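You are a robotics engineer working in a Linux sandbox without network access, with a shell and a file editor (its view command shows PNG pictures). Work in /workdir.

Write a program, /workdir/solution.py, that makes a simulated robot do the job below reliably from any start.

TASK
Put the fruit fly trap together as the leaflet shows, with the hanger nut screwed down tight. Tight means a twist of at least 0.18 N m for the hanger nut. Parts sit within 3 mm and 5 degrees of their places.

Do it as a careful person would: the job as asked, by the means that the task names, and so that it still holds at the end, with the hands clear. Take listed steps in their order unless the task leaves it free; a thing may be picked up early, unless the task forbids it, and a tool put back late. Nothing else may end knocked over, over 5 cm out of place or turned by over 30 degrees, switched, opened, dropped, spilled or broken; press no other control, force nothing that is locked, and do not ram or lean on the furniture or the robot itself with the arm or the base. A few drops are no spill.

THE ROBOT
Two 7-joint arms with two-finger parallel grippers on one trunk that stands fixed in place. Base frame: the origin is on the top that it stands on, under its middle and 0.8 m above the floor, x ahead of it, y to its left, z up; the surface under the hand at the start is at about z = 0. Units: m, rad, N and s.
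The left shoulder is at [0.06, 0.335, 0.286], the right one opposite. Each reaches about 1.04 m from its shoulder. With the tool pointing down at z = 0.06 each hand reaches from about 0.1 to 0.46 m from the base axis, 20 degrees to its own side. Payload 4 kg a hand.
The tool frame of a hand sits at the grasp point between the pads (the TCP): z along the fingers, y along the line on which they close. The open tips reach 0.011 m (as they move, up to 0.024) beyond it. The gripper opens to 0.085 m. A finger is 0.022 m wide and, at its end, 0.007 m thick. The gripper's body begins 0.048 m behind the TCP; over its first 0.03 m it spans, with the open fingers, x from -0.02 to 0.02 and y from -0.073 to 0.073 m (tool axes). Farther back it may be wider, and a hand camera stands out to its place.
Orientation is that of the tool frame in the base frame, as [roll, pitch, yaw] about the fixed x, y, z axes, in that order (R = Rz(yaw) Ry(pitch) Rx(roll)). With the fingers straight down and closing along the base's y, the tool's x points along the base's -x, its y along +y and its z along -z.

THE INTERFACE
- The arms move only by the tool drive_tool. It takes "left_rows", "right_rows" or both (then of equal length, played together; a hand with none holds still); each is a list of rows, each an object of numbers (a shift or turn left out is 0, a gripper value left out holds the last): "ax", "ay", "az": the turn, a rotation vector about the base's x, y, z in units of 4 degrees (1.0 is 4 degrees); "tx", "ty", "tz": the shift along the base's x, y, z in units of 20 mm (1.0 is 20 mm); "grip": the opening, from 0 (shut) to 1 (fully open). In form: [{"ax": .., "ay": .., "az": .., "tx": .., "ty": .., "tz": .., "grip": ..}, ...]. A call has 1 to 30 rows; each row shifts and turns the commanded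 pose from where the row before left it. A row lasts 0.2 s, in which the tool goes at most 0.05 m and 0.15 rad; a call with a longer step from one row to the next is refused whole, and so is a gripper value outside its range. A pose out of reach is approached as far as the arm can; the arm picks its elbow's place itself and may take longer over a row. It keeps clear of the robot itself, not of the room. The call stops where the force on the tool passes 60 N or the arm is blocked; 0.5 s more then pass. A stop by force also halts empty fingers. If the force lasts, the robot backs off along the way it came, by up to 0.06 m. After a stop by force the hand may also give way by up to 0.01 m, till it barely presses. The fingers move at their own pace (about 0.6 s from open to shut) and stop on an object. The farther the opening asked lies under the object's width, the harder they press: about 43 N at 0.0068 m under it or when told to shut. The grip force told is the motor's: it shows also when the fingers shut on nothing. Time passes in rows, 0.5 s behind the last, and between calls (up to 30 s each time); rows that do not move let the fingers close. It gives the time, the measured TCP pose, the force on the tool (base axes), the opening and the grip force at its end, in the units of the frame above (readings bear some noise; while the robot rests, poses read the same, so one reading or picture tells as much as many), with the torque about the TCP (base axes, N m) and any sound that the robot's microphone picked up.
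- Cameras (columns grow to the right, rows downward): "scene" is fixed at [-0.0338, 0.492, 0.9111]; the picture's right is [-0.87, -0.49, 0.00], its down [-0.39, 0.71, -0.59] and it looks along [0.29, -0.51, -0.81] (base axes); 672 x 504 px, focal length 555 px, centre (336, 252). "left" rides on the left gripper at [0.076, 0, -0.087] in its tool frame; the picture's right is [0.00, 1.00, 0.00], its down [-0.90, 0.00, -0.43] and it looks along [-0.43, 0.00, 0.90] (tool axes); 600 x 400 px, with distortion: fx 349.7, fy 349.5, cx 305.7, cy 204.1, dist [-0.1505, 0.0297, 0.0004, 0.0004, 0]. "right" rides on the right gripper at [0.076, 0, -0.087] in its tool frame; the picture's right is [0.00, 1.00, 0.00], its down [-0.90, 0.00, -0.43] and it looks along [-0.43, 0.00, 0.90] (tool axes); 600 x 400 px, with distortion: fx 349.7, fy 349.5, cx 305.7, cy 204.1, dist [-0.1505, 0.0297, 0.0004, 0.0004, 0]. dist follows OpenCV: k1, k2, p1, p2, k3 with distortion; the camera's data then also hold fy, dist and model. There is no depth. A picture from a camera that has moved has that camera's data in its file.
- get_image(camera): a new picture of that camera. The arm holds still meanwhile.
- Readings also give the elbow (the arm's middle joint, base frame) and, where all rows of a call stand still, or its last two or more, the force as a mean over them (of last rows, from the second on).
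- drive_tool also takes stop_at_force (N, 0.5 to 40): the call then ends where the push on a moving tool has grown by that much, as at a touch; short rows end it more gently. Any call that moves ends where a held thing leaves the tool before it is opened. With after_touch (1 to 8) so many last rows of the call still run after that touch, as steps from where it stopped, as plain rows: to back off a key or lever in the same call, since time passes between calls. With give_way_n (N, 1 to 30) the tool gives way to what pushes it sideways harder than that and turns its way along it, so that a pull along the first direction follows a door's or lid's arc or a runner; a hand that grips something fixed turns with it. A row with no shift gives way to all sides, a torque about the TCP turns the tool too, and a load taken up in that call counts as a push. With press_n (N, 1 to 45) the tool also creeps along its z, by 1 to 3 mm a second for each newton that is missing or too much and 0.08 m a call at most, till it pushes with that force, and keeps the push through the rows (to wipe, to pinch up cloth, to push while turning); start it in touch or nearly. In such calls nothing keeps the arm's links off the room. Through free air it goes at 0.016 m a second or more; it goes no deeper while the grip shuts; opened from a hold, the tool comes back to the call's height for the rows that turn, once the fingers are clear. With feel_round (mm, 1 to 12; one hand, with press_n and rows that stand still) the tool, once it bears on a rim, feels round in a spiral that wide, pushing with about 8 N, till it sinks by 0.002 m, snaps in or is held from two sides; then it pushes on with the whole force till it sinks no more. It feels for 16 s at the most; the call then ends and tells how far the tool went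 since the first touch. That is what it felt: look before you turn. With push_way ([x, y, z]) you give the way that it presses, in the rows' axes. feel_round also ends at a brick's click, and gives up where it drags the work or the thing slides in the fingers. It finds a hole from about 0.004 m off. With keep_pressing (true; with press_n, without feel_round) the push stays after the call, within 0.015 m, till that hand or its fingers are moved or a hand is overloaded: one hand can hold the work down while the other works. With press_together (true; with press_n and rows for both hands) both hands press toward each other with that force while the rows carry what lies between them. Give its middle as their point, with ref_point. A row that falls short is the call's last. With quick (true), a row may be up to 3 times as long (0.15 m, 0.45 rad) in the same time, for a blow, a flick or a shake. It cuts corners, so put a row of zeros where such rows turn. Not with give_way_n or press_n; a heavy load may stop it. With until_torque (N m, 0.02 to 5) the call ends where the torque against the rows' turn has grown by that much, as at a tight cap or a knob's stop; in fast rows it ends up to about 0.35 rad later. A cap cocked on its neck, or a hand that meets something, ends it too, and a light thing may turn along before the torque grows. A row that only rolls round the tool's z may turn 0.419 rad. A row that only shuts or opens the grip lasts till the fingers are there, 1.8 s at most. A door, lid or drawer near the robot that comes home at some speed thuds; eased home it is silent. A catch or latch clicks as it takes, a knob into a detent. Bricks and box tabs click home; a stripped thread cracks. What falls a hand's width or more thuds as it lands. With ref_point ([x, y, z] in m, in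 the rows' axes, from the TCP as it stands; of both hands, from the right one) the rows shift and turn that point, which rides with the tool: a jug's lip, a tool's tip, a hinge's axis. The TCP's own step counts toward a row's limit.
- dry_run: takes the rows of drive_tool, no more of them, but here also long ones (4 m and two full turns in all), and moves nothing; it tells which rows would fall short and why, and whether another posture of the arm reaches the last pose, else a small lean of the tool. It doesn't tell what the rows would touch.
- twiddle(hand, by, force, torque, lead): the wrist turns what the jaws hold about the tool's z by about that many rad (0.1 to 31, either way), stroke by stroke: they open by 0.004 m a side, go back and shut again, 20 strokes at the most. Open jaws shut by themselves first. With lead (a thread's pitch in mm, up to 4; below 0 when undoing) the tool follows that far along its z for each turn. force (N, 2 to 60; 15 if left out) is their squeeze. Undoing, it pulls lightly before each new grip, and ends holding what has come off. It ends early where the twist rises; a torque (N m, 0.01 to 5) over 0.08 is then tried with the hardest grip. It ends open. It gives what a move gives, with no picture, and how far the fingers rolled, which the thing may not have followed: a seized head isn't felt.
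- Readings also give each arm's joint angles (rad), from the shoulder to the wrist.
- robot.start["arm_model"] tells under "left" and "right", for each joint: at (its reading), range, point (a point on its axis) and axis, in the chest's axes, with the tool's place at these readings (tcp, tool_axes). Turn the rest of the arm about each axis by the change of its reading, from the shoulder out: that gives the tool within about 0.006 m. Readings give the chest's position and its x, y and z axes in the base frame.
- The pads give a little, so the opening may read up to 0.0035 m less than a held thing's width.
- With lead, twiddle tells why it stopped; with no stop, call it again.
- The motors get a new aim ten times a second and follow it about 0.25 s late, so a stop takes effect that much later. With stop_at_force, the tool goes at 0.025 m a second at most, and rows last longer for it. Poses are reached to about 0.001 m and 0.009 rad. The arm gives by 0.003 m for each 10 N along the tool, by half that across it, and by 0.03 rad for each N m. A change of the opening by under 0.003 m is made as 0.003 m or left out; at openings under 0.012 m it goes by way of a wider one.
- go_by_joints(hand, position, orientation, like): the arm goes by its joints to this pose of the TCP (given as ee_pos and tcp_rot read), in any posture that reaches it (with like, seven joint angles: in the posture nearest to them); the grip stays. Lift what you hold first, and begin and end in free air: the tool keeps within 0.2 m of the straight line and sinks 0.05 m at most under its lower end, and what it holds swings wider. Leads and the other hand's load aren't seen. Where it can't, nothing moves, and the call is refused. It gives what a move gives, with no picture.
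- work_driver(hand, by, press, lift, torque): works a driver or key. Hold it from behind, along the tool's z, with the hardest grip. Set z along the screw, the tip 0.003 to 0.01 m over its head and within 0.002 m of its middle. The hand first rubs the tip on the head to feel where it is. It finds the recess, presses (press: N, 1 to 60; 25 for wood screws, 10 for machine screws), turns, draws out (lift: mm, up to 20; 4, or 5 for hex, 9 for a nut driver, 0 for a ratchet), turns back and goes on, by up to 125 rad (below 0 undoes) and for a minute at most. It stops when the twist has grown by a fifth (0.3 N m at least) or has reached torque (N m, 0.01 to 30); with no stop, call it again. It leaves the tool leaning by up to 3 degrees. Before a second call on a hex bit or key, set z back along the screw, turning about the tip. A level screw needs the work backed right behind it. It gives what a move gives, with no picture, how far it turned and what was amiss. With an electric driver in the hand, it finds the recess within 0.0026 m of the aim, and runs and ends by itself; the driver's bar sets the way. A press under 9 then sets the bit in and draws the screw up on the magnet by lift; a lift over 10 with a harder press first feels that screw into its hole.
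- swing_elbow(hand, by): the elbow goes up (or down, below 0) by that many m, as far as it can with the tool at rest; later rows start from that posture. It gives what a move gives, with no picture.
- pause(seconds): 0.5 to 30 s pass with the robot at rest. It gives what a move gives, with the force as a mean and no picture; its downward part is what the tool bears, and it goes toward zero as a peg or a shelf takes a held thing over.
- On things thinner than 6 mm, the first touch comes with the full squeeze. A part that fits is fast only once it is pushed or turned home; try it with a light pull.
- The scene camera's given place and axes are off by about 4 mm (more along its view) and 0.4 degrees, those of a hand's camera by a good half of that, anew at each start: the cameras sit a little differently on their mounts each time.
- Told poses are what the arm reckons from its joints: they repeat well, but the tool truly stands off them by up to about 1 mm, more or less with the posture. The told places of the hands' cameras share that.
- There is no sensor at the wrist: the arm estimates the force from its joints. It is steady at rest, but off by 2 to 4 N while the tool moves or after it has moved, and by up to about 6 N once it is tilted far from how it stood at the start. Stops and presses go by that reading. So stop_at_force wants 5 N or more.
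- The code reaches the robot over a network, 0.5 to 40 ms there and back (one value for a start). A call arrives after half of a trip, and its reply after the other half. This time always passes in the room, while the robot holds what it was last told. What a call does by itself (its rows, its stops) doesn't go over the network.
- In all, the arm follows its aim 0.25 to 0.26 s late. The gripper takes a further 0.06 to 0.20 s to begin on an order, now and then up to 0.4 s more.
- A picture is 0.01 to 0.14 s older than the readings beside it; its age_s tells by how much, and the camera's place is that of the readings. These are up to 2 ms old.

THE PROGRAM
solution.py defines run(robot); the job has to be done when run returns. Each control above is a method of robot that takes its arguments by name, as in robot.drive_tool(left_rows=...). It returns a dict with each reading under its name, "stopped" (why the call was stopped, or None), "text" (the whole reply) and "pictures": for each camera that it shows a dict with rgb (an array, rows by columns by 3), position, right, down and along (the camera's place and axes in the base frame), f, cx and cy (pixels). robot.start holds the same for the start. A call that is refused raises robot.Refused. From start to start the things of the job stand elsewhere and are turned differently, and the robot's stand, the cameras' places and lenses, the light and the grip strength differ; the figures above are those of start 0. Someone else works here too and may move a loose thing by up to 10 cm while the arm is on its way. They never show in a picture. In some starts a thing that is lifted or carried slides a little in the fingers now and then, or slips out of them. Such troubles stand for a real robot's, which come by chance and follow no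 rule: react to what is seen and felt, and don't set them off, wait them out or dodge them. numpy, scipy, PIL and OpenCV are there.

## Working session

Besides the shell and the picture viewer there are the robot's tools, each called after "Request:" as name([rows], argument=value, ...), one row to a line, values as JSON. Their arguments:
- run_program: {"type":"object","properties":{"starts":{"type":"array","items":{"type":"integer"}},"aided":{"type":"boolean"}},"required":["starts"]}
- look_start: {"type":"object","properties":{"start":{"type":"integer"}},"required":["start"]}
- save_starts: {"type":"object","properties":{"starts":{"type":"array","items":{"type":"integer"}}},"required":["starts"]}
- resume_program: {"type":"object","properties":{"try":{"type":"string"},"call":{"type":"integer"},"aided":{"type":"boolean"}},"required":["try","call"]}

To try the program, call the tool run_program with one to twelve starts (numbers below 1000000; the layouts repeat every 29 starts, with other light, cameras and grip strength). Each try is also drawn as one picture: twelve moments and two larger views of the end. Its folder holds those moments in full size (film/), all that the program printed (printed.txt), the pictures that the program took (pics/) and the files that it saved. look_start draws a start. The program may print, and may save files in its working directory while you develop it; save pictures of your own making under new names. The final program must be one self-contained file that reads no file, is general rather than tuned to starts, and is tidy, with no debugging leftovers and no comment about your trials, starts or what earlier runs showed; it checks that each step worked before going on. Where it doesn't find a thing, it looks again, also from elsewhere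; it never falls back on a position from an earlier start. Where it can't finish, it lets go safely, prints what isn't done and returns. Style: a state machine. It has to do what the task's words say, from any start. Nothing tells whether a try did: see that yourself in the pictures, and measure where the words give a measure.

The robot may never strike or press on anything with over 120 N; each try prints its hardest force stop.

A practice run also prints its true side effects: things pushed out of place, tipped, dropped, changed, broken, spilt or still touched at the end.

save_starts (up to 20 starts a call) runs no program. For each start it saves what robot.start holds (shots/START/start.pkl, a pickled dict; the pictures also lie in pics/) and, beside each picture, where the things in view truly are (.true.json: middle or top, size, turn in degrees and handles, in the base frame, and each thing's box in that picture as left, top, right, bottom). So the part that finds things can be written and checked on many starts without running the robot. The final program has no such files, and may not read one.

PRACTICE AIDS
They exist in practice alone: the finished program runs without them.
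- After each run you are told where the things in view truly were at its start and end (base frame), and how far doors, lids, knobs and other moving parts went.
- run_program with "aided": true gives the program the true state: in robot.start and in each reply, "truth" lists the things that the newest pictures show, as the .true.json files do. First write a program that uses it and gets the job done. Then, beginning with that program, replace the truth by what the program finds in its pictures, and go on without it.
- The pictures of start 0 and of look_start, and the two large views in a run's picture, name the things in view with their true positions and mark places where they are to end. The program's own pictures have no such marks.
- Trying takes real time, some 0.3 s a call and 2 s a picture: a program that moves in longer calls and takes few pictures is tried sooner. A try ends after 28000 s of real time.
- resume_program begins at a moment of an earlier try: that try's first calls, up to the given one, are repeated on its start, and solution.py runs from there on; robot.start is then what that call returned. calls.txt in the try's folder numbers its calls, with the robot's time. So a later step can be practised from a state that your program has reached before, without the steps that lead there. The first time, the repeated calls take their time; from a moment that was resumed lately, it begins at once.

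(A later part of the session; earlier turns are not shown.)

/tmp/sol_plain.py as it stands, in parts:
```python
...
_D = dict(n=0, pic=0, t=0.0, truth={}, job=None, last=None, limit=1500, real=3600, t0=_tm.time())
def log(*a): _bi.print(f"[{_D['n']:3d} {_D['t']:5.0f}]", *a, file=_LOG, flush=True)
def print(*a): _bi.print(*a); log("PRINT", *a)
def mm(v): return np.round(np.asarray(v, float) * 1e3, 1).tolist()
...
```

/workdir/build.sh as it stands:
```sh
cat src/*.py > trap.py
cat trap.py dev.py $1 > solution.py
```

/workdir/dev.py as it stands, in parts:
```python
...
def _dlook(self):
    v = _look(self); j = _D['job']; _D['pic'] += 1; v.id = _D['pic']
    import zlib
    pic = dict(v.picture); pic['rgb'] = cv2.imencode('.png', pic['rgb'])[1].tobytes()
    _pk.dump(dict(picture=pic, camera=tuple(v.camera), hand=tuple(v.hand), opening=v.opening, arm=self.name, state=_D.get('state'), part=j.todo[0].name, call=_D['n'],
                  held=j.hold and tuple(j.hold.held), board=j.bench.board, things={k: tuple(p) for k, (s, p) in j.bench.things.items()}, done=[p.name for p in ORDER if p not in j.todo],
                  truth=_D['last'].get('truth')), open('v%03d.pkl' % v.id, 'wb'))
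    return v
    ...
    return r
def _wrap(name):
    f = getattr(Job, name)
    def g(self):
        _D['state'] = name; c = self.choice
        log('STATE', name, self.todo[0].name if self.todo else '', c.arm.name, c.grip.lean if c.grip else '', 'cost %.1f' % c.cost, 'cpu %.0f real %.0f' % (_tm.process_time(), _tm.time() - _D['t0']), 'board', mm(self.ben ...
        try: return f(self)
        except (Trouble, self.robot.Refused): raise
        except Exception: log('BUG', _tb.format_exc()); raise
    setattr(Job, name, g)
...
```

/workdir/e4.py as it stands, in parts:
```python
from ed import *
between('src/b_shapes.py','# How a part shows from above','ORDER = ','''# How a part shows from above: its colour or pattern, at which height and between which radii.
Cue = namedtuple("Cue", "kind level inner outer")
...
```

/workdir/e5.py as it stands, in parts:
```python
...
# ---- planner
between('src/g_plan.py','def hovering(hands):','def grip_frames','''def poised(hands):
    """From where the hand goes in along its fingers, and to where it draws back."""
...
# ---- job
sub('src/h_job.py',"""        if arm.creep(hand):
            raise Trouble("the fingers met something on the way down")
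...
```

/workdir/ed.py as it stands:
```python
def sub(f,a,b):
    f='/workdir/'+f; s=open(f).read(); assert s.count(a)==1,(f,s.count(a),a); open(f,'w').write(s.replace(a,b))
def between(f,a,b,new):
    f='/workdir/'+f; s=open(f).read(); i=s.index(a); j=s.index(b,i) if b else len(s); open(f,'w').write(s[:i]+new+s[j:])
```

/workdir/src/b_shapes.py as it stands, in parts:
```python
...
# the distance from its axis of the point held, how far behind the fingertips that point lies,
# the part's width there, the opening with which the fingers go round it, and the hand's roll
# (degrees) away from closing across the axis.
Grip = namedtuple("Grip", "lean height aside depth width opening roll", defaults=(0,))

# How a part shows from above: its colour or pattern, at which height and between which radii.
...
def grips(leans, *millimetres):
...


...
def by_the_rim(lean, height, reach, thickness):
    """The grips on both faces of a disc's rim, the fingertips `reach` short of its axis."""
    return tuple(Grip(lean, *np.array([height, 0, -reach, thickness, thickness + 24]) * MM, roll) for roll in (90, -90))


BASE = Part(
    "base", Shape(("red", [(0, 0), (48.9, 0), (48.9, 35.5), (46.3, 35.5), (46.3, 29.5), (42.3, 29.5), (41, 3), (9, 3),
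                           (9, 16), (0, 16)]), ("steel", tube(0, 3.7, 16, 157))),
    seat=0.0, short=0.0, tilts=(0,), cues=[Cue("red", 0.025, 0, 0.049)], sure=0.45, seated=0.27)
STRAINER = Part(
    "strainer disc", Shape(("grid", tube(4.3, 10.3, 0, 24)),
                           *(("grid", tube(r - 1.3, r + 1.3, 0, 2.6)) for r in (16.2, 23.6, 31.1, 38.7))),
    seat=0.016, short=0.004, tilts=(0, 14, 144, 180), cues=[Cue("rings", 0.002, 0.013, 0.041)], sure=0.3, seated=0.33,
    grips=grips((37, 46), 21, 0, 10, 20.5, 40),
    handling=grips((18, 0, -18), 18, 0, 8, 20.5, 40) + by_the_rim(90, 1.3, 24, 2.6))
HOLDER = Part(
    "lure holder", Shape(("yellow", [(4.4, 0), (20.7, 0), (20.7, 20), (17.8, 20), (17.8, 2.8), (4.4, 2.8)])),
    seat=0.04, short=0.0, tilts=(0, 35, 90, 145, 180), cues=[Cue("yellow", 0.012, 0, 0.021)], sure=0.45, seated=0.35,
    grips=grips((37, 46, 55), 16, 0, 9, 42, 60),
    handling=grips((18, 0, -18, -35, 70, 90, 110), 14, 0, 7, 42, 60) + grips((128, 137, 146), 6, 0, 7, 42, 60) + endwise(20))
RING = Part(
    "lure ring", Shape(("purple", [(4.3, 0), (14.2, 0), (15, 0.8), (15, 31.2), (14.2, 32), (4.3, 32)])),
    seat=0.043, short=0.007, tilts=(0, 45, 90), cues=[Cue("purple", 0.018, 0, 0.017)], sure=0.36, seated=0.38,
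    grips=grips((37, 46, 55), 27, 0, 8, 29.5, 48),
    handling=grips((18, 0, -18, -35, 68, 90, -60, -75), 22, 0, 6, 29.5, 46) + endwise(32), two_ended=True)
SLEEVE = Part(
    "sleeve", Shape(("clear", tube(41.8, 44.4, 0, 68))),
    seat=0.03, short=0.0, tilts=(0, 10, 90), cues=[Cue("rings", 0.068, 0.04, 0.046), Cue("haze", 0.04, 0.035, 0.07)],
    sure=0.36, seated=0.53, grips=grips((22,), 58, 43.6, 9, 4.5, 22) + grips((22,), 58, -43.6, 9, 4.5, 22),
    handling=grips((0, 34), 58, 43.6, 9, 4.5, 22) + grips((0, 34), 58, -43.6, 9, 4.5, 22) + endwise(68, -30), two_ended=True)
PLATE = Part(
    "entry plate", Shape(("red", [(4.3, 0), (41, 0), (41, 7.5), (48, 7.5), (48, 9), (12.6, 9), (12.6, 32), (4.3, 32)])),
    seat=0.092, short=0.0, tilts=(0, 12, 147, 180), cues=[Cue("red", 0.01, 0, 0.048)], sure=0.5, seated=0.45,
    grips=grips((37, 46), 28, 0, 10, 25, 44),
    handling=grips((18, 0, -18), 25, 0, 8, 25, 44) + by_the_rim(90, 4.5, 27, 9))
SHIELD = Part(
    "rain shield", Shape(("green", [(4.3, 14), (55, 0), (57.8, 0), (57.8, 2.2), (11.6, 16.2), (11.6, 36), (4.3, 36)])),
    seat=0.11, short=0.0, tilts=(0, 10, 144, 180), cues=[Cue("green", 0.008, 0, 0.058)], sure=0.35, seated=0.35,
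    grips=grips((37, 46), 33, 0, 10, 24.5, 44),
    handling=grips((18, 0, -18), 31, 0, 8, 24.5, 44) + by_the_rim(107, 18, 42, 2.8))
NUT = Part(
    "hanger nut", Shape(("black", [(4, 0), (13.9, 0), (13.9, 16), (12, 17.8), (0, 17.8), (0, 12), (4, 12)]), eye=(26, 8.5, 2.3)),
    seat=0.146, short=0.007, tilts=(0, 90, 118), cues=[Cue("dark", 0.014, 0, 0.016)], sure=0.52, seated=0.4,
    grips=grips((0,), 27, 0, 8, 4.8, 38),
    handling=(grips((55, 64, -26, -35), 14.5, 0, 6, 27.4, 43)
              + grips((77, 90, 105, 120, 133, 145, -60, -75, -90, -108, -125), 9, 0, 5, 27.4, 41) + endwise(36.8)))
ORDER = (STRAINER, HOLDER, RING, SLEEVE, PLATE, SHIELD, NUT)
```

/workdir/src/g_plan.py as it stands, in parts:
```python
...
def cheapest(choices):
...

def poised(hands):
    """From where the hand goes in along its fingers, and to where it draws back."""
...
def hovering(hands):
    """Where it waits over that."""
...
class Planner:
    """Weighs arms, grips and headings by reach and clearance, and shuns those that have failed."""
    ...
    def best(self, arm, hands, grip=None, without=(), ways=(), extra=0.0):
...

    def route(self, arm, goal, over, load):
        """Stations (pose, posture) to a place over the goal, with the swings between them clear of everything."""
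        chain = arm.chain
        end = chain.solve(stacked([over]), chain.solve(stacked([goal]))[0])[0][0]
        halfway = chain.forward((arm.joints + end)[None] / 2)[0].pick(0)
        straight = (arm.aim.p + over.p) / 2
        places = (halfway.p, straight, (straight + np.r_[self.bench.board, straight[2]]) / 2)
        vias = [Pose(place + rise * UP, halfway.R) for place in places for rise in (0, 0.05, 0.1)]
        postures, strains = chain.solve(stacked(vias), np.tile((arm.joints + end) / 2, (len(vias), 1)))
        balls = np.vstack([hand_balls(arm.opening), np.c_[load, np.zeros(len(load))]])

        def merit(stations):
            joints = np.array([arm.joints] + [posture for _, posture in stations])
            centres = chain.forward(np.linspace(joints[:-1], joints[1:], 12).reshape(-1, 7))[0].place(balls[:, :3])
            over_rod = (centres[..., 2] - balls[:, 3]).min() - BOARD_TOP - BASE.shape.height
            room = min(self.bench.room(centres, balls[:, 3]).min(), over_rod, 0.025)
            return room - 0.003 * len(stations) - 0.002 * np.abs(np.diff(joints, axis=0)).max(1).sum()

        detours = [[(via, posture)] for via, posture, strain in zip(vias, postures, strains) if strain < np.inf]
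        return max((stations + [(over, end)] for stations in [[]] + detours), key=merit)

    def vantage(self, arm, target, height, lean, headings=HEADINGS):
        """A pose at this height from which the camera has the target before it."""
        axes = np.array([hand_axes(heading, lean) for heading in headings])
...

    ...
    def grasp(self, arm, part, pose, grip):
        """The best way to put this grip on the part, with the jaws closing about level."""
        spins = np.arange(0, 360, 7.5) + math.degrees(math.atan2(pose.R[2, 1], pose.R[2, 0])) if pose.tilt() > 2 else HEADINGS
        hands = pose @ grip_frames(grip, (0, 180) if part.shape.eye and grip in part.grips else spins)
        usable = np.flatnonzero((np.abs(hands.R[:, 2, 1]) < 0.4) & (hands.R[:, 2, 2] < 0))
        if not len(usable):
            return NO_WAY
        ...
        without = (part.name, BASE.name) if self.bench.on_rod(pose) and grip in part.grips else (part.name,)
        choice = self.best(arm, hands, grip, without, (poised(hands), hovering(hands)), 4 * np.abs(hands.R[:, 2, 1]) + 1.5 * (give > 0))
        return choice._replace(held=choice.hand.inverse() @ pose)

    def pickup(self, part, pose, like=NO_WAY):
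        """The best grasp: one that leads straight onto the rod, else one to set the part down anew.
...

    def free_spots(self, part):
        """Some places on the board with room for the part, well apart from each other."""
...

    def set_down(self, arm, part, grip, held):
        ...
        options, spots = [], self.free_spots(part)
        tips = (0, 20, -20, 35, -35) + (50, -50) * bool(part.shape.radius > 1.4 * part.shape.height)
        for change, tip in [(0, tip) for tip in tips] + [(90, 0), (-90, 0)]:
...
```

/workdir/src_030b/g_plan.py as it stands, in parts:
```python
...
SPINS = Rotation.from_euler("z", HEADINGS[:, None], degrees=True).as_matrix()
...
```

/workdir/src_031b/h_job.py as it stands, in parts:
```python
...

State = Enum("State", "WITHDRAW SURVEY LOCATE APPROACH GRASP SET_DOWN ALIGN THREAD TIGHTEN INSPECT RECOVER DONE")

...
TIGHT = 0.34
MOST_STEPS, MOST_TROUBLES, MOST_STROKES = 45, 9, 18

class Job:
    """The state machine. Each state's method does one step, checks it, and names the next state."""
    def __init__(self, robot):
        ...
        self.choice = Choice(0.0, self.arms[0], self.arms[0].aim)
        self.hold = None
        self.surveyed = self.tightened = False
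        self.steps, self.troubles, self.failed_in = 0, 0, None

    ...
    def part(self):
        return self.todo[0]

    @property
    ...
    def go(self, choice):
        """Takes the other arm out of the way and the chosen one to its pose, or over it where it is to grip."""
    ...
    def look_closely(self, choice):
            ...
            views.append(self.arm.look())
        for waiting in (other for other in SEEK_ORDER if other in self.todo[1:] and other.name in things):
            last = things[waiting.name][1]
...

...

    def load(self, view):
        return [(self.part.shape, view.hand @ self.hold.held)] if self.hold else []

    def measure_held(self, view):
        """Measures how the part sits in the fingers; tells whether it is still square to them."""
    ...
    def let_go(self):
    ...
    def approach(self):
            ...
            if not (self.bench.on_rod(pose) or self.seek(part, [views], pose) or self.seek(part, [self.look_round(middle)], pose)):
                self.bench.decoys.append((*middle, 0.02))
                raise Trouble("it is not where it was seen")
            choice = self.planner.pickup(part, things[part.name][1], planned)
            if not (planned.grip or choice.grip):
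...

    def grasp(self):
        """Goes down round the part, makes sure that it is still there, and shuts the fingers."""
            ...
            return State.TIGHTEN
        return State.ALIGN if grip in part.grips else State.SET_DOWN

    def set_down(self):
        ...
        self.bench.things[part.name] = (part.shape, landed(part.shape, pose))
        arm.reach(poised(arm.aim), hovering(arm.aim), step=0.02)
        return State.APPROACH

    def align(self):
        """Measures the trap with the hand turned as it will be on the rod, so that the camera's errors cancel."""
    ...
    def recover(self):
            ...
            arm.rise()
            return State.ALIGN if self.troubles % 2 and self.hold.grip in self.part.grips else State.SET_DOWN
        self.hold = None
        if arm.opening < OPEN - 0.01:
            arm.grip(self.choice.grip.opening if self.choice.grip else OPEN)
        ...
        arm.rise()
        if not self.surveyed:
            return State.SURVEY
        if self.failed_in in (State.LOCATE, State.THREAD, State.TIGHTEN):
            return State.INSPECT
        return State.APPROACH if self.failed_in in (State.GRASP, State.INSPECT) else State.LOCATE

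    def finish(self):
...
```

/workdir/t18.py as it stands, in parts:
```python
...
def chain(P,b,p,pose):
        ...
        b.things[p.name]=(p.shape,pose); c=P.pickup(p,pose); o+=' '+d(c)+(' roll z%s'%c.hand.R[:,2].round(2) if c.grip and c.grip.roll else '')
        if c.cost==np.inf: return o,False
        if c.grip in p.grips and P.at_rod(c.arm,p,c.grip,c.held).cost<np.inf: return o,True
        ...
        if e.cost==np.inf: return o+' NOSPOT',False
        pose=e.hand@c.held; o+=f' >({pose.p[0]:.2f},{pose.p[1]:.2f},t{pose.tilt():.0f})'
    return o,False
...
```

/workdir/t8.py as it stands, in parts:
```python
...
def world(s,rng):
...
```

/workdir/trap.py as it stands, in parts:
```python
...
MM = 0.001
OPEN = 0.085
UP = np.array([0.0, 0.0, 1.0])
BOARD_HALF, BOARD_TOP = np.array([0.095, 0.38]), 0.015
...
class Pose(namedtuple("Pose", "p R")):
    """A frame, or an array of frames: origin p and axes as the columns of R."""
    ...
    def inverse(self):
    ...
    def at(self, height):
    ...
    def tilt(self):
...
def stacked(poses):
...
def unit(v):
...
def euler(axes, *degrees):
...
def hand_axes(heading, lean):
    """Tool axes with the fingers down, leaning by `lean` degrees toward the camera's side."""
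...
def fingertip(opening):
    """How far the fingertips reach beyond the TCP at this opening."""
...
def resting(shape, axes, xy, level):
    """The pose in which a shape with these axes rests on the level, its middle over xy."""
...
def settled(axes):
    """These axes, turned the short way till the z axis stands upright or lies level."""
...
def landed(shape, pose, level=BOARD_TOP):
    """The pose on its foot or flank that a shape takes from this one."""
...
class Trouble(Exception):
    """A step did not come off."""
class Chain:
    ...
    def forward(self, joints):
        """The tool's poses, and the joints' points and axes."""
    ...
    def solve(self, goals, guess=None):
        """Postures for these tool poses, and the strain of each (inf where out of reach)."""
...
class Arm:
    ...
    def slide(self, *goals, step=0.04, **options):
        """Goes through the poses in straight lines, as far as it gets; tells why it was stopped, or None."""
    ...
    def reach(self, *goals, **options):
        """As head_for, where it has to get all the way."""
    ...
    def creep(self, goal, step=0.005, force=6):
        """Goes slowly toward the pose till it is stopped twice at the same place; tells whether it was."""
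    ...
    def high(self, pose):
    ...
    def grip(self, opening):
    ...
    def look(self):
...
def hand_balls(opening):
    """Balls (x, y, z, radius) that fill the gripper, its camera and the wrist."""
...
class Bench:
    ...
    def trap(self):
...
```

```bash
cd /workdir; python - <<'E'
from ed import *
sub('src/b_shapes.py','''# the part's width there, the opening with which the fingers go round it, and the hand's roll
# (degrees) away from closing across the axis.
Grip = namedtuple("Grip", "lean height aside depth width opening roll", defaults=(0,))
''','''# the part's width there, the opening with which the fingers go round it, the hand's roll (degrees)
# away from closing across the axis, and which of the tool's axes has to lie about level.
Grip = namedtuple("Grip", "lean height aside depth width opening roll level", defaults=(0, 1))
FINGERTIPS = Grip(0, 0.0, 0.0, 0.0, 0.0, 0.0)
''')
sub('src/b_shapes.py','thickness + 24]) * MM, roll)','thickness + 24]) * MM, roll, 0)')
sub('src/b_shapes.py','''ORDER = (STRAINER, HOLDER, RING, SLEEVE, PLATE, SHIELD, NUT)
''','''ORDER = (STRAINER, HOLDER, RING, SLEEVE, PLATE, SHIELD, NUT)
DISCS = (STRAINER, PLATE, SHIELD)
''')
sub('src/g_plan.py','with the jaws closing about level."""','with the hand about level."""')
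sub('src/g_plan.py','(np.abs(hands.R[:, 2, 1]) < 0.4)','(np.abs(hands.R[:, 2, grip.level]) < 0.4)')
sub('src/g_plan.py','''        choice = self.best(arm, hands, grip, without, (poised(hands), hovering(hands)), 4 * np.abs(hands.R[:, 2, 1]) + 1.5 * (give > 0))
''','''        extra = 4 * np.abs(hands.R[:, 2, grip.level]) + 1.5 * (give > 0)
        choice = self.best(arm, hands, grip, without, (poised(hands), hovering(hands)), extra)
''')
sub('src/g_plan.py','''(50, -50) * bool(part.shape.radius > 1.4 * part.shape.height)''','''(50, -50) * (part in DISCS)''')
sub('src/g_plan.py','''    def free_spots(self''','''    def toppling(self, part, pose):
        """Where the shut fingers press on a disc that stands on its hub, so that it can be taken afterwards."""
        shape, level, options = part.shape, self.bench.level(pose.p), []
        for spin in SPINS[::2]:
            toppled = resting(shape, spin @ euler("y", -145), pose.p + 0.005 * spin[:, 0], level)
            place = np.r_[pose.p[:2], level + 0.005 + fingertip(0.0)] + (shape.radius - 0.01) * spin[:, 0]
            hands = stacked([Pose(place, spin @ hand_axes(heading, 0)) for heading in (90, 270)])
            onward = self.pickup(part, toppled).cost
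            options += [self.best(arm, hands, FINGERTIPS, (part.name,), extra=onward) for arm in self.arms]
        return cheapest(options)

    def free_spots(self''')
sub('src/h_job.py','APPROACH GRASP SET_DOWN','APPROACH TOPPLE GRASP SET_DOWN')
sub('src/h_job.py','''        self.hold = None
        self.surveyed''','''        self.hold = self.errand = None
        self.surveyed''')
sub('src/h_job.py','''        return self.todo[0]
''','''        """The part in hand: the next to go onto the rod, or one that has to be moved out of its way."""
        return self.errand or self.todo[0]
''')
sub('src/h_job.py','''if other in self.todo[1:] and other.name in things):''','''if other in self.waiting()):''')
sub('src/h_job.py','''    def load(self, view):''','''    def waiting(self):
        """The other loose parts whose places are known."""
        return [other for other in self.todo if other is not self.part and other.name in self.bench.things]

    def make_room(self):
        """Names the step that may get a part that neither hand can take within reach."""
        shape, pose = self.bench.things[self.part.name]
        middle = pose.at(shape.height / 2)
        if self.part in DISCS and pose.tilt() > 160:
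            return State.TOPPLE

        def gap(other):
            return np.linalg.norm(self.bench.things[other.name][1].at(other.shape.height / 2) - middle) - other.shape.radius

        nearest = min(self.waiting(), key=gap, default=None)
        if nearest and not self.errand and gap(nearest) < shape.radius + 0.05:
            self.errand = nearest
            return State.APPROACH
        self.bench.decoys.append((*middle[:2], 0.02))
        raise Trouble("neither hand has room to take it")

    def load(self, view):''')
sub('src/h_job.py','''                self.bench.decoys.append((*middle, 0.02))
                raise Trouble("neither hand has room to take it")
''','''                return self.make_room()
''')
sub('src/h_job.py','''    def grasp(self):''','''    def topple(self):
        """Presses down the rim of a disc that stands on its hub, so that its other side rises for the fingers."""
        self.go(self.planner.toppling(self.part, self.bench.things[self.part.name][1]))
        arm, hand = self.arm, self.choice.hand
        self.planner.failures.append(self.choice)
        arm.grip(0.0)
        arm.reach(hovering(hand))
        arm.slide(hand, step=0.004, stop_at_force=6)
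        arm.reach(hovering(hand), step=0.01)
        arm.grip(OPEN)
        return State.LOCATE

    def grasp(self):''')
sub('src/h_job.py','''        return State.ALIGN if grip in part.grips else State.SET_DOWN''','''        return State.ALIGN if grip in part.grips and not self.errand else State.SET_DOWN''')
sub('src/h_job.py','''        arm.reach(poised(arm.aim), hovering(arm.aim), step=0.02)
        return State.APPROACH
''','''        self.errand = None
        arm.reach(poised(arm.aim), hovering(arm.aim), step=0.02)
        return State.APPROACH
''')
sub('src/h_job.py','''            return State.ALIGN if self.troubles % 2 and self.hold.grip in self.part.grips else State.SET_DOWN
        self.hold = None
''','''            again = self.troubles % 2 and self.hold.grip in self.part.grips and not self.errand
            return State.ALIGN if again else State.SET_DOWN
        self.hold = None
''')
sub('src/h_job.py','''        if not self.surveyed:
            return State.SURVEY
''','''        if not self.surveyed:
            return State.SURVEY
        if self.errand and self.failed_in in (State.LOCATE, State.APPROACH):
            self.errand = None
            return State.APPROACH
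''')
sub('src/h_job.py','MOST_STROKES = 45, 9, 18','MOST_STROKES = 50, 12, 18')
sub('dev.py',"self.todo[0].name if self.todo else ''","self.part.name if self.todo else ''")
sub('dev.py',"part=j.todo[0].name","part=j.part.name")
sub('t18.py',"pose=e.hand@c.held; o+=f' >({pose.p[0]:.2f},{pose.p[1]:.2f},t{pose.tilt():.0f})'","pose=e.hand@c.held; o+=f' >({pose.p[0]:.2f},{pose.p[1]:.2f},t{pose.tilt():.0f})'; pose=landed(p.shape,pose)")
sub('t18.py',"        if c.cost==np.inf: return o,False","        if c.cost==np.inf and p in DISCS and pose.tilt()>160:\n            c=P.toppling(p,pose); o+=' TOPPLE '+d(c); return o,c.cost<np.inf\n        if c.cost==np.inf: return o,False")
E
sh build.sh; export OMP_NUM_THREADS=1; (timeout 550 python t34.py disc:144:10 plate:147:10 disc:180:5 >a.txt & timeout 550 python t34.py shield:144:10 plate:180:6 shield:180:6 >b.txt; wait); cat a.txt b.txt
```

```text
   18 [0.286 0.19 ] rel [0.05 0.13] [-0.38  0.45 -0.81] room 9  NONE
strainer disc 144 ok 9/10 steps [0 9]
   14 [ 0.325 -0.197] rel [ 0.04 -0.25] [ 0.47  0.27 -0.84] room 52  NONE
   19 [ 0.293 -0.117] rel [ 0.06 -0.17] [ 0.12  0.53 -0.84] room 27  NONE
entry plate 147 ok 8/10 steps [0 8]
strainer disc 180 ok 5/5 steps [5]
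rain shield 144 ok 10/10 steps [ 0 10]
   14 [0.34  0.157] rel [0.06 0.1 ] [-0.  0. -1.] room 2  NONE TOPPLE NONE
entry plate 180 ok 5/6 steps [5]
rain shield 180 ok 6/6 steps [2 4]
```

```bash
cd /workdir; python - <<'E'
from ed import *
between('src/g_plan.py','    def toppling','    def free_spots','''    def toppling(self, part, pose):
        """Where the shut fingers press on an overturned disc, so that it can be taken afterwards."""
        shape, middle, options = part.shape, pose.at(part.shape.height / 2), []
        level = self.bench.level(middle)
        for spin in SPINS[::2]:
            rim = ((pose.place(shape.ring_points) - middle) @ spin[:, 0]).max()
            place = np.r_[middle[:2], level + 0.005 + fingertip(0.0)] + (rim - 0.009) * spin[:, 0]
            hands = stacked([Pose(place, spin @ hand_axes(heading, 0)) for heading in (90, 270)])
            onward = self.pickup(part, resting(shape, spin @ euler("y", -145), middle + 0.008 * spin[:, 0], level)).cost
            options += [self.best(arm, hands, FINGERTIPS, (part.name,), extra=onward) for arm in self.arms]
        return cheapest(options)

''')
sub('src/h_job.py','pose.tilt() > 160:','pose.tilt() > 120:')
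sub('src/h_job.py','the rim of a disc that stands on its hub,','the rim of an overturned disc,')
sub('t18.py','pose.tilt()>160','pose.tilt()>120')
E
cat > x_flip.py <<'E'


# ---- dev: turns each disc over before it is taken for good; lays the ring into the sleeve
_D['limit'] = 3000; _D['real'] = 6000
def _setup(job):
    import random
    rng = random.Random(int(abs(job.arms[0].picture['cx']) * 1e4)); done = set(); align = Job.align
    def flip(self):
        part, arm = self.part, self.arm
        if part.name in done or part not in DISCS + (RING,): return align(self)
        done.add(part.name); held = self.hold.held; self.measure_held(arm.look())
        if part is RING:
            sl = self.bench.things.get('sleeve')
            if not sl: return align(self)
            inside = rng.random() < 0.5
            at = sl[1].p + (0, 0, 0.085) if inside else (sl[1].p + self.bench.trap().p) / 2 + (0, 0, 0.085)
            c = self.planner.best(arm, Pose(at, SPINS) @ held.inverse(), self.hold.grip, ('sleeve', 'base', part.name))
            if c.cost == np.inf or not inside: return align(self)
        else:
            opts = []
            for spot in self.planner.free_spots(part):
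                for t in (-105, -115):
                    axes = SPINS @ euler('y', t) @ hand_axes(0, self.hold.grip.lean) @ held.R
                    axes = [a for a in axes]
                    for sgn in (1, -1):
                        A = SPINS @ euler('y', sgn * t) @ settled(hand_axes(0, self.hold.grip.lean) @ held.R)
                        for up in (0.004, 0.02, 0.04):
                            hands = stacked([resting(part.shape, a, spot, BOARD_TOP + up) for a in A]) @ held.inverse()
                            c = self.planner.best(arm, hands, self.hold.grip, (part.name,), (poised(hands), hovering(hands)), extra=np.array([rng.random() * 2 for _ in A]) + 30 * up + 100 * (hands.R[:, 2, 2] > -0.2))
                            opts.append(c)
            c = cheapest(opts)
            if c.cost > 50: log('no flip pose'); return align(self)
        self.go(c); arm.reach(hovering(c.hand)); arm.creep(poised(c.hand)) if part is not RING else None; arm.creep(c.hand)
        self.let_go(); arm.reach(poised(arm.aim), hovering(arm.aim), step=0.02)
        log('DROP', part.name, 'flip', mm(arm.pose.p))
        self.steps = 0
        return State.LOCATE
    Job.align = flip
E
sh build.sh; python - <<'E'
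from t8 import *
for lean in (37,46):
  for sg in (1,-1):
    print(lean,sg,(euler('y',sg*105)@hand_axes(0,lean))[:,2].round(2),(euler('y',sg*105)@hand_axes(0,lean))[:,0].round(2))
E
```

```text
37 1 [-0.93 -0.   -0.37] [ 0.37  0.   -0.93]
37 -1 [ 0.62 -0.    0.79] [-0.79  0.    0.62]
46 1 [-0.86 -0.   -0.52] [ 0.52  0.   -0.86]
46 -1 [ 0.48 -0.    0.87] [-0.87  0.    0.48]
```

```bash
cd /workdir; python - <<'E'
from ed import *
sub('x_flip.py','''    import random
''','''    import random
    if any(abs(job.arms[0].pose.p[:2] - xy).max() < 5e-4 for xy in ((0.5371, 0.082), (0.375, 0.2664), (0.4442, 0.1179), (0.49, 0.2354), (0.4425, 0.1242))): return
''')
E
sh build.sh x_flip.py; export OMP_NUM_THREADS=1; (timeout 500 python -u mock.py 22 slide:sleeve:3 >a.txt 2>&1 & timeout 500 python -u mock.py 1 >b.txt 2>&1; wait); tail -n 22 a.txt b.txt | cut -c1-200; grep -E "BUG|Error|DROP|no flip" mk/*/log.txt | head
```

```text
==> a.txt <==
** swing right room 0.077 low 0.231 [ 0.4  0.  -0.1  2.1 -0.4  1.3  2.3] [ 1.6  0.2  1.2  2.1  0.3  1.4 -2.4]
** threaded lure holder e 0.17
lure holder: in place
** threaded lure ring e 0.30
lure ring: in place
** slid
sleeve: in place
** swing left room -0.024 low 0.380 [-1.4  0.2  0.1  1.4 -0.   1.6  1.5] [ 0.3 -0.4 -0.3  1.8  0.1  1.9 -0.7]
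** threaded entry plate e 0.10
entry plate: in place
** swing left room 0.054 low 0.222 [ 0.7  0.5  0.   1.4 -0.5  1.3  1.8] [ 1.4  0.4  1.   1.9  0.   1.6 -2.5]
** threaded rain shield e 0.10
rain shield: in place
** swing left room 0.029 low 0.229 [ 0.7  0.6 -0.2  1.3 -0.3  1.4  1.9] [ 1.2  0.3  1.1  1.9  0.1  1.4 -2.4]
** swing left room 0.061 low 0.225 [ 1.1  0.3  1.   1.9  0.1  1.4 -2.4] [-0.2  0.4 -0.9  1.8 -0.   1.5  2.4]
** swing left room -0.010 low 0.265 [-0.1  0.4 -0.8  1.8 -0.   1.5  2.4] [-0.7 -0.1  0.1  1.7 -0.   1.9  2.4]
** miss hanger nut e 7.96
** miss hanger nut e 7.96
** threaded hanger nut e 0.09
hanger nut: in place
The trap is together and the hanger nut is tight.
22 t 881 on 7 turns 2060 pics 79 calls 447 cpu 90

==> b.txt <==
** swing right room 0.033 low 0.244 [ 0.8  0.3  0.1  1.7 -0.4  1.1 -1.7] [ 1.6  0.9  0.3  0.8  0.4  1.7 -1.9]
** threaded strainer disc e 0.14
strainer disc: in place
** threaded lure holder e 0.17
lure holder: in place
** threaded lure ring e 0.04
lure ring: in place
sleeve: in place
** threaded entry plate e 0.14
entry plate: in place
** threaded rain shield e 0.10
rain shield: in place
** swing left room 0.103 low 0.241 [ 0.9  0.7 -0.1  1.1 -0.3  1.7 -0.7] [ 1.5  0.7  0.2  1.2  0.3  1.7 -1.4]
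** swing left room 0.039 low 0.223 [ 1.9  0.7  0.3  1.5  0.8  1.4 -2.3] [ 1.1  0.5  0.   1.4 -0.   1.3 -1.4]
** miss hanger nut e 8.61
** miss hanger nut e 8.61
** threaded hanger nut e 0.62
hanger nut: in place
The trap is together and the hanger nut is tight.
1 t 778 on 7 turns 2068 pics 79 calls 437 cpu 95
mk/20/log.txt:[ 66   123] DROP strainer disc align [210.0, -159.2, 265.0]
mk/20/log.txt:[124   216] DROP lure holder align [330.0, -246.8, 265.0]
mk/20/log.txt:[190   338] DROP lure ring align [236.1, 205.3, 265.0]
```

```bash
cd /workdir; cat > t52.py <<'E'
"""room on routes from/to parking"""
from t8 import *
def room(arm,b,st):
    balls=hand_balls(.085); J=np.array([arm.joints]+[p for _,p in st]); c=arm.chain.forward(np.linspace(J[:-1],J[1:],12).reshape(-1,7))[0].place(balls[:,:3]); return b.room(c,balls[:,3]).min()
def put(arm,pose): arm.pose=arm.aim=pose; arm.joints=arm.chain.solve(stacked([pose]))[0][0]
for s in (22,3,6,11,1):
    arms,b,P=world(s,np.random.default_rng(0)); R=[]
    for arm in arms:
        for p in ORDER:
            if p.name not in b.things: continue
            c=cheapest(P.grasp(arm,p,b.things[p.name][1],g) for g in p.grips[:1]+p.handling[:2])
            if c.cost>4: continue
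            over=arm.high(hovering(c.hand)); put(arm,arm.parking); st=P.route(arm,c.hand,over,np.empty((0,3))); r1=room(arm,b,st)
            arm.pose=arm.aim=over; arm.joints=st[-1][1]; r2=room(arm,b,P.route(arm,arm.parking,arm.parking,np.empty((0,3))))
            R.append('%s%s %.0f/%.0f(%d)'%(arm.name[0],p.name.split()[-1][:3],r1*1e3,r2*1e3,len(st)))
    print(s,*R,flush=True)
E
python t52.py; python - <<'E'
from ed import *
sub('src/g_plan.py','''        places = (halfway.p, straight, (straight + np.r_[self.bench.board, straight[2]]) / 2)
''','''        tucked = np.r_[chain.shoulder[:2] + 0.24 * unit((halfway.p - chain.shoulder)[:2]), halfway.p[2]]
        places = (halfway.p, tucked, straight, (straight + np.r_[self.bench.board, straight[2]]) / 2)
''')
E
sh build.sh x_flip.py; python t52.py
```

```text
22 ldis -24/-24(2) lhol -24/-24(2) lrin -12/-12(2) lsle -20/-20(2) lpla -6/-7(2) lshi -19/-19(2) rdis 67/71(2) rhol 69/69(1) rrin 30/30(2) rsle 33/33(2) rpla 28/28(1) rshi 49/49(2) rnut 26/26(2)
3 ldis -23/-23(2) lhol -24/-24(2) lrin 9/9(2) lsle -5/-5(2) lpla 12/12(2) lshi 5/5(2) rdis 69/69(2) rhol 88/88(1) rrin 25/25(2) rsle 27/27(2) rpla 43/43(1) rshi 69/68(2)
6 ldis -24/-24(2) lhol -25/-26(2) lrin -24/-24(2) lsle -24/-24(2) lpla -4/-4(2) lshi -22/-22(2) rdis 67/67(2) rhol 103/103(1) rrin 54/54(1) rsle 29/29(2) rpla 44/44(1) rshi 36/36(2) rnut 43/43(2)
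11 ldis 31/31(2) lhol 34/34(2) lsle 25/69(2) lpla 30/30(2) lshi 26/27(2) rdis 68/68(1) rhol 69/69(1) rsle 54/54(2) rpla 53/53(1) rshi 42/42(2) rnut 16/16(2)
1 ldis 25/25(2) lhol -8/-8(2) lrin -3/-4(2) lsle 33/32(2) lpla 39/39(2) lshi 37/37(2) rdis 70/70(1) rhol 97/97(1) rrin 92/92(1) rsle 46/46(2) rpla 51/51(1) rshi 101/100(2)
22 ldis -24/-24(2) lhol -24/-24(2) lrin -12/-12(2) lsle -20/-20(2) lpla -6/-7(2) lshi -19/-19(2) rdis 53/47(2) rhol 69/69(1) rrin 30/30(2) rsle 33/33(2) rpla 28/28(1) rshi 49/49(2) rnut 26/26(2)
3 ldis -23/-23(2) lhol -24/-24(2) lrin 9/9(2) lsle -5/-5(2) lpla 12/12(2) lshi 5/5(2) rdis 35/35(2) rhol 88/88(1) rrin 56/56(2) rsle 27/27(2) rpla 43/43(1) rshi 69/68(2)
6 ldis -24/-24(2) lhol -24/-24(2) lrin -24/-24(2) lsle -24/-24(2) lpla -4/-4(2) lshi -22/-22(2) rdis 46/54(2) rhol 103/103(1) rrin 54/54(1) rsle 29/29(2) rpla 44/44(1) rshi 29/30(2) rnut 43/43(2)
11 ldis 54/54(2) lhol 54/54(2) lsle 25/46(2) lpla 60/57(2) lshi 47/39(2) rdis 68/68(1) rhol 69/69(1) rsle 30/30(2) rpla 53/53(1) rshi 42/24(2) rnut 16/16(2)
1 ldis 25/25(2) lhol 7/7(2) lrin -3/-4(2) lsle 33/32(2) lpla 26/26(2) lshi 37/37(2) rdis 70/70(1) rhol 97/97(1) rrin 92/92(1) rsle 34/34(2) rpla 51/51(1) rshi 26/27(2)
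```

```bash
cd /workdir; grep -h "go_by l .* \(7[34]\)[0-9]\.[0-9], 3[78]" -B1 runs/030_start2/log.txt | head; for y in 0.62 0.58; do sed -i "s/np.array(\[0.1, 0.[0-9]* \* self.side, 0.38\])/np.array([0.1, $y * self.side, 0.38])/" src/e_arm.py; sh build.sh x_flip.py; echo $y; python t52.py; done; python - <<'E'
from t8 import *
arms,b,P=world(0,np.random.default_rng(0))
for a in arms:
    j,s=a.chain.solve(stacked([a.parking])); print(j.round(2),s,a.chain.forward(j)[1][0,[3,5]].round(2))
E
```

```text
[ 27    59]    go_by l   [187.3, 602.1, 417.3] h-32 F [0.7, 0.5, 0.3] Tz -0.07 op 0.0852 
[ 28    61]    go_by l   [100.2, 740.4, 380.2] h-0 F [0.7, 0.0, -0.1] Tz 0.15 op 0.0852 
0.62
22 ldis -2/-3(2) lhol -5/-5(2) lrin 16/16(2) lsle 22/23(2) lpla 25/25(2) lshi 13/13(2) rdis 36/36(1) rhol 86/86(1) rrin 55/55(1) rsle 33/33(2) rpla 56/56(1) rshi 85/25(2) rnut 26/26(2)
3 ldis 29/29(2) lhol 13/13(2) lrin 19/19(2) lsle 37/37(2) lpla 36/36(2) lshi 41/41(2) rdis 31/30(1) rhol 95/94(1) rrin 44/43(1) rsle 27/27(2) rpla 55/55(1) rshi 65/65(2)
6 ldis -2/-3(2) lhol -16/-16(2) lrin 6/6(2) lsle 11/11(2) lpla 26/26(2) lshi 13/13(2) rdis 36/36(1) rhol 103/103(1) rrin 54/54(1) rsle 34/34(2) rpla 54/54(1) rshi 33/34(2) rnut 43/43(2)
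11 ldis 22/22(1) lhol 79/79(2) lsle 39/39(1) lpla 50/50(1) lshi 72/32(2) rdis 85/85(1) rhol 81/81(1) rsle 32/33(2) rpla 79/79(1) rshi 30/26(2) rnut 16/16(1)
1 ldis 54/54(2) lhol 58/58(2) lrin 20/20(2) lsle 73/73(2) lpla 58/58(2) lshi 26/26(2) rdis 70/70(1) rhol 97/97(1) rrin 92/92(1) rsle 41/41(2) rpla 63/63(1) rshi 30/31(2)
0.58
22 ldis 16/16(2) lhol 6/6(2) lrin 32/32(2) lsle 26/24(2) lpla 38/38(2) lshi 24/25(2) rdis 45/46(1) rhol 86/86(1) rrin 67/67(1) rsle 33/33(2) rpla 62/62(1) rshi 29/29(2) rnut 26/26(2)
3 ldis 26/26(2) lhol 26/26(2) lrin 26/26(2) lsle 26/27(2) lpla 25/25(2) lshi 52/53(2) rdis 37/37(1) rhol 96/96(1) rrin 51/51(1) rsle 29/30(2) rpla 60/60(1) rshi 63/63(2)
6 ldis 16/16(2) lhol 1/1(2) lrin 22/22(2) lsle 28/28(2) lpla 39/39(2) lshi 26/26(2) rdis 45/46(1) rhol 103/103(1) rrin 54/54(1) rsle 36/37(2) rpla 60/60(1) rshi 36/36(2) rnut 43/43(2)
11 ldis 47/47(1) lhol 80/80(2) lsle 59/59(1) lpla 76/76(1) lshi 31/32(1) rdis 91/91(1) rhol 84/84(1) rsle 34/34(2) rpla 87/87(1) rshi 27/28(2) rnut 16/16(1)
1 ldis 68/66(2) lhol 65/66(2) lrin 20/20(2) lsle 27/27(2) lpla 68/68(2) lshi 34/34(2) rdis 70/70(1) rhol 97/97(1) rrin 92/92(1) rsle 44/44(2) rpla 69/69(1) rshi 33/34(2)
[[-1.4  -0.15  0.02  1.76  0.    1.53  1.41]] [0.13064157] [[0.04 0.27 0.7 ]
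 [0.1  0.58 0.69]]
[[-1.4  -0.15  0.02  1.76  0.    1.53  1.41]] [0.13073356] [[ 0.04 -0.27  0.7 ]
 [ 0.1  -0.58  0.69]]
```

```bash
cd /workdir; sed -i "s/np.array(\[0.1, 0.[0-9]* \* self.side, 0.38\])/np.array([0.1, 0.6 * self.side, 0.38])/" src/e_arm.py; sed -i 's/< 5e-4 for xy/< 1.5e-4 for xy/' x_flip.py; sh build.sh x_flip.py; export OMP_NUM_THREADS=1; timeout 100 python -u mock.py 1 2>&1 | cut -c1-200; grep -E "BUG|Error|DROP|no flip|STATE" mk/1/log.txt | head -30 | cut -c1-150
```

```text
** swing right room 0.033 low 0.244 [ 0.8  0.3  0.1  1.7 -0.4  1.1 -1.7] [ 1.6  0.9  0.3  0.8  0.4  1.7 -1.9]
** dropped strainer disc [ 0.277 -0.209  0.094]
** swing right room 0.075 low 0.230 [1.6 0.7 0.3 1.7 0.4 1.8 0.5] [ 0.1  0.  -0.1  2.1 -0.4  1.2  2.2]
** threaded strainer disc e 0.06
strainer disc: in place
** threaded lure holder e 0.11
lure holder: in place
** threaded lure ring e 0.06
lure ring: in place
sleeve: in place
** swing right room 0.045 low 0.226 [1.9 0.8 0.1 1.5 1.  1.5 0.8] [1.5 0.5 0.  1.5 0.3 1.3 1.1]
** swing right room 0.058 low 0.222 [1.5 0.5 0.  1.5 0.3 1.3 1.1] [ 0.9  0.3 -0.1  1.7 -0.5  0.9  1.3]
entry plate, locate: the entry plate is not to be seen
entry plate, inspect: it is not on the trap
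** swing left room -0.027 low 0.210 [-1.6  0.3 -0.9  2.1 -0.3  1.4  2.4] [ 1.4  0.5  0.8  1.8  0.2  1.6 -2.4]
entry plate, locate: the entry plate is not to be seen
entry plate, inspect: it is not on the trap
entry plate, locate: the entry plate is not to be seen
entry plate, inspect: it is not on the trap
** swing left room 0.000 low 0.265 [ 1.4  0.2  0.1  1.9  0.4  1.2 -1.9] [ 1.2 -0.2 -0.3  2.3  0.4  1.2 -1.9]
entry plate, locate: the entry plate is not to be seen
entry plate, inspect: it is not on the trap
** swing left room -0.027 low 0.210 [-1.6  0.3 -0.9  2.1 -0.3  1.4  2.4] [ 1.4  0.5  0.8  1.8  0.2  1.6 -2.4]
entry plate, locate: the entry plate is not to be seen
entry plate, inspect: it is not on the trap
[  0     0] STATE withdraw strainer disc left  cost 0.0 cpu 0 real 0 board 
[  2     5] STATE survey strainer disc left  cost 0.0 cpu 0 real 0 board 
[ 53   105] STATE approach strainer disc right  cost 0.3 cpu 19 real 19 board [285.1, 54.7]
[ 61   118] STATE grasp strainer disc right 37 cost 0.9 cpu 23 real 23 board 
[ 78   156] DROP strainer disc flip [241.2, -124.7, 194.3]
[ 78   156] STATE locate strainer disc right 37 cost 4.0 cpu 25 real 24 board 
[ 82   163] STATE approach strainer disc right  cost 0.4 cpu 25 real 25 board [285.1, 54.7]
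[ 90   176] STATE grasp strainer disc right 37 cost 0.7 cpu 29 real 29 board 
[ 97   188] STATE align strainer disc right 37 cost 0.7 cpu 29 real 29 board 
[103   195] STATE thread strainer disc right 37 cost 0.3 cpu 31 real 31 board 
[113   215] STATE inspect strainer disc right 37 cost 0.3 cpu 32 real 32 board 
[119   223] STATE approach lure holder right 37 cost 0.3 cpu 34 real 34 board [285.1, 54.7]
[127   238] STATE grasp lure holder right 37 cost 1.0 cpu 37 real 36 board 
[134   249] STATE align lure holder right 37 cost 1.0 cpu 37 real 36 board 
[140   257] STATE thread lure holder right 37 cost 0.3 cpu 38 real 38 board 
[151   277] STATE inspect lure holder right 37 cost 0.3 cpu 39 real 39 board 
[157   285] STATE approach lure ring right 37 cost 0.3 cpu 41 real 40 board [285.1, 54.7]
[165   299] STATE grasp lure ring right 37 cost 0.7 cpu 43 real 42 board 
[173   310] STATE align lure ring right 37 cost 0.7 cpu 43 real 43 board 
[178   316] STATE thread lure ring right 37 cost 0.2 cpu 45 real 45 board 
[188   335] STATE inspect lure ring right 37 cost 0.2 cpu 46 real 45 board 
[194   343] STATE approach sleeve right 37 cost 0.2 cpu 47 real 47 board [285.1, 54.7]
[202   353] STATE grasp sleeve right 22 cost 0.3 cpu 54 real 53 board 
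[209   364] STATE align sleeve right 22 cost 0.3 cpu 54 real 53 board 
[214   369] STATE thread sleeve right 22 cost 0.0 cpu 56 real 55 board 
[225   388] STATE inspect sleeve right 22 cost 0.0 cpu 57 real 56 board 
[230   393] STATE approach entry plate right 22 cost 0.0 cpu 59 real 59 board [285.1, 54.7]
[238   405] STATE grasp entry plate right 37 cost 0.7 cpu 61 real 60 board 
[256   443] DROP entry plate flip [184.3, 179.7, 165.7]
[256   443] STATE locate entry plate right 37 cost 1.7 cpu 62 real 62 board 
```

```bash
cd /workdir; python - <<'E'
from ed import *
between('src/g_plan.py','    def route(','    def vantage','''    def detours(self, arm, over, end, shares):
        """Lists of stations (pose, posture) at these shares of the way to a pose and its posture."""
        chain, shares = arm.chain, np.c_[shares]
        postures = arm.joints + shares * (end - arm.joints)
        swept, straight = chain.forward(postures)[0], arm.aim.p + shares * (over.p - arm.aim.p)
        tucked = np.c_[chain.shoulder[:2] + 0.24 * unit((swept.p - chain.shoulder)[:, :2]), swept.p[:, 2]]
        central = np.c_[(straight[:, :2] + self.bench.board) / 2, straight[:, 2]]
        vias = [Pose(place + rise * UP, axes) for places in (swept.p, tucked, straight, central) for rise in (0, 0.05, 0.1)
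                for place, axes in zip(places, swept.R)]
        postures, strains = chain.solve(stacked(vias), np.resize(postures, (len(vias), 7)))
        return [[(vias[i], postures[i]) for i in way] for way in np.arange(len(vias)).reshape(-1, len(shares))
                if strains[way].max() < np.inf]

    def route(self, arm, goal, over, load):
        """Stations (pose, posture) to a place over the goal, with the swings between them clear of everything."""
        chain = arm.chain
        end = chain.solve(stacked([over]), chain.solve(stacked([goal]))[0])[0][0]
        balls = np.vstack([hand_balls(arm.opening), np.c_[load, np.zeros(len(load))]])

        def merit(stations):
            joints = np.array([arm.joints] + [posture for _, posture in stations])
            centres = chain.forward(np.linspace(joints[:-1], joints[1:], 12).reshape(-1, 7))[0].place(balls[:, :3])
            over_rod = (centres[..., 2] - balls[:, 3]).min() - BOARD_TOP - BASE.shape.height
            room = min(self.bench.room(centres, balls[:, 3]).min(), over_rod, 0.025)
            return room - 0.003 * len(stations) - 0.002 * np.abs(np.diff(joints, axis=0)).max(1).sum()

        ways = [[]] + self.detours(arm, over, end, [0.5]) + self.detours(arm, over, end, [0.33, 0.67])
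        return max((stations + [(over, end)] for stations in ways), key=merit)

''')
sub('dev.py','def _wrap(name):','''_route = Planner.route
def _droute(self, arm, goal, over, load):
    st = _route(self, arm, goal, over, load); balls = np.vstack([hand_balls(arm.opening), np.c_[load, np.zeros(len(load))]]); J = np.array([arm.joints] + [p for _, p in st])
    c = arm.chain.forward(np.linspace(J[:-1], J[1:], 12).reshape(-1, 7))[0].place(balls[:, :3]); r = self.bench.room(c, balls[:, 3]).min()
    if r < 0.003: log('TIGHT route', arm.name, 'room %.0f' % (r * 1e3), mm(arm.aim.p), [mm(p.p) for p, _ in st])
    return st
Planner.route = _droute
def _wrap(name):''')
E
sh build.sh x_flip.py; export OMP_NUM_THREADS=1; (time python t52.py) 2>&1 & timeout 130 python -u mock.py 1 2>&1 | cut -c1-200 | grep swing; wait; grep -E "BUG|TIGHT" mk/1/log.txt | head
```

```text
22 ldis 30/30(3) lhol 42/42(3) lrin 24/23(2) lsle 26/26(2) lpla 31/31(2) lshi 24/24(3) rdis 41/41(1) rhol 86/86(1) rrin 61/61(1) rsle 33/33(2) rpla 59/59(1) rshi 26/27(2) rnut 26/26(2)
3 ldis 39/39(2) lhol 23/26(2) lrin 31/31(2) lsle 45/45(2) lpla 42/42(2) lshi 48/48(2) rdis 34/34(1) rhol 95/95(1) rrin 47/47(1) rsle 28/29(2) rpla 58/57(1) rshi 64/64(2)
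6 ldis 30/30(3) lhol 24/23(3) lrin 26/26(3) lsle 25/25(3) lpla 32/32(2) lshi 28/28(3) rdis 41/41(1) rhol 103/103(1) rrin 54/54(1) rsle 35/36(2) rpla 57/57(1) rshi 34/35(2) rnut 43/43(2)
11 ldis 34/34(1) lhol 79/80(2) lsle 49/49(1) lpla 63/63(1) lshi 25/25(1) rdis 88/88(1) rhol 83/83(1) rsle 33/34(2) rpla 83/83(1) rshi 26/27(2) rnut 16/16(1)
1 ldis 61/61(2) lhol 65/65(2) lrin 20/20(2) lsle 75/75(2) lpla 63/63(2) lshi 30/30(2) rdis 70/70(1) rhol 97/97(1) rrin 92/92(1) rsle 42/43(2) rpla 66/66(1) rshi 31/34(2)

real	0m25.710s
user	0m24.996s
sys	0m0.564s
** swing right room 0.033 low 0.244 [ 0.8  0.3  0.1  1.7 -0.4  1.1 -1.7] [ 1.6  0.9  0.3  0.8  0.4  1.7 -1.9]
** swing right room 0.075 low 0.230 [1.6 0.7 0.3 1.7 0.4 1.8 0.5] [ 0.1  0.  -0.1  2.1 -0.4  1.2  2.2]
** swing right room 0.045 low 0.226 [1.9 0.8 0.1 1.5 1.  1.5 0.8] [1.5 0.5 0.  1.5 0.3 1.3 1.1]
** swing right room 0.058 low 0.222 [1.5 0.5 0.  1.5 0.3 1.3 1.1] [ 0.9  0.3 -0.1  1.7 -0.5  0.9  1.3]
** swing left room -0.009 low 0.264 [-1.6  0.3 -0.9  2.1 -0.3  1.4  2.4] [-0.2  0.3 -0.3  1.9 -0.4  1.5  0.5]
** swing left room 0.090 low 0.244 [ 0.5  0.5 -0.   1.6 -0.1  1.7 -1.2] [ 1.4  0.5  0.8  1.8  0.2  1.6 -2.4]
** swing left room 0.004 low 0.265 [ 1.3  0.1  0.   2.   0.4  1.2 -1.9] [ 1.2 -0.2 -0.3  2.3  0.4  1.2 -1.9]
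** swing left room -0.009 low 0.264 [-1.6  0.3 -0.9  2.1 -0.3  1.4  2.4] [-0.2  0.3 -0.3  1.9 -0.4  1.5  0.5]
** swing left room 0.090 low 0.244 [ 0.5  0.5 -0.   1.6 -0.1  1.7 -1.2] [ 1.4  0.5  0.8  1.8  0.2  1.6 -2.4]
[300   520] TIGHT route left room -8 [255.8, 359.8, 265.0] [[277.2, 185.0, 265.0], [284.3, 162.1, 265.0], [297.1, 225.1, 265.0]]
[432   719] TIGHT route left room -8 [255.8, 359.8, 265.0] [[277.2, 185.0, 265.0], [284.3, 162.1, 265.0], [297.1, 225.1, 265.0]]
```

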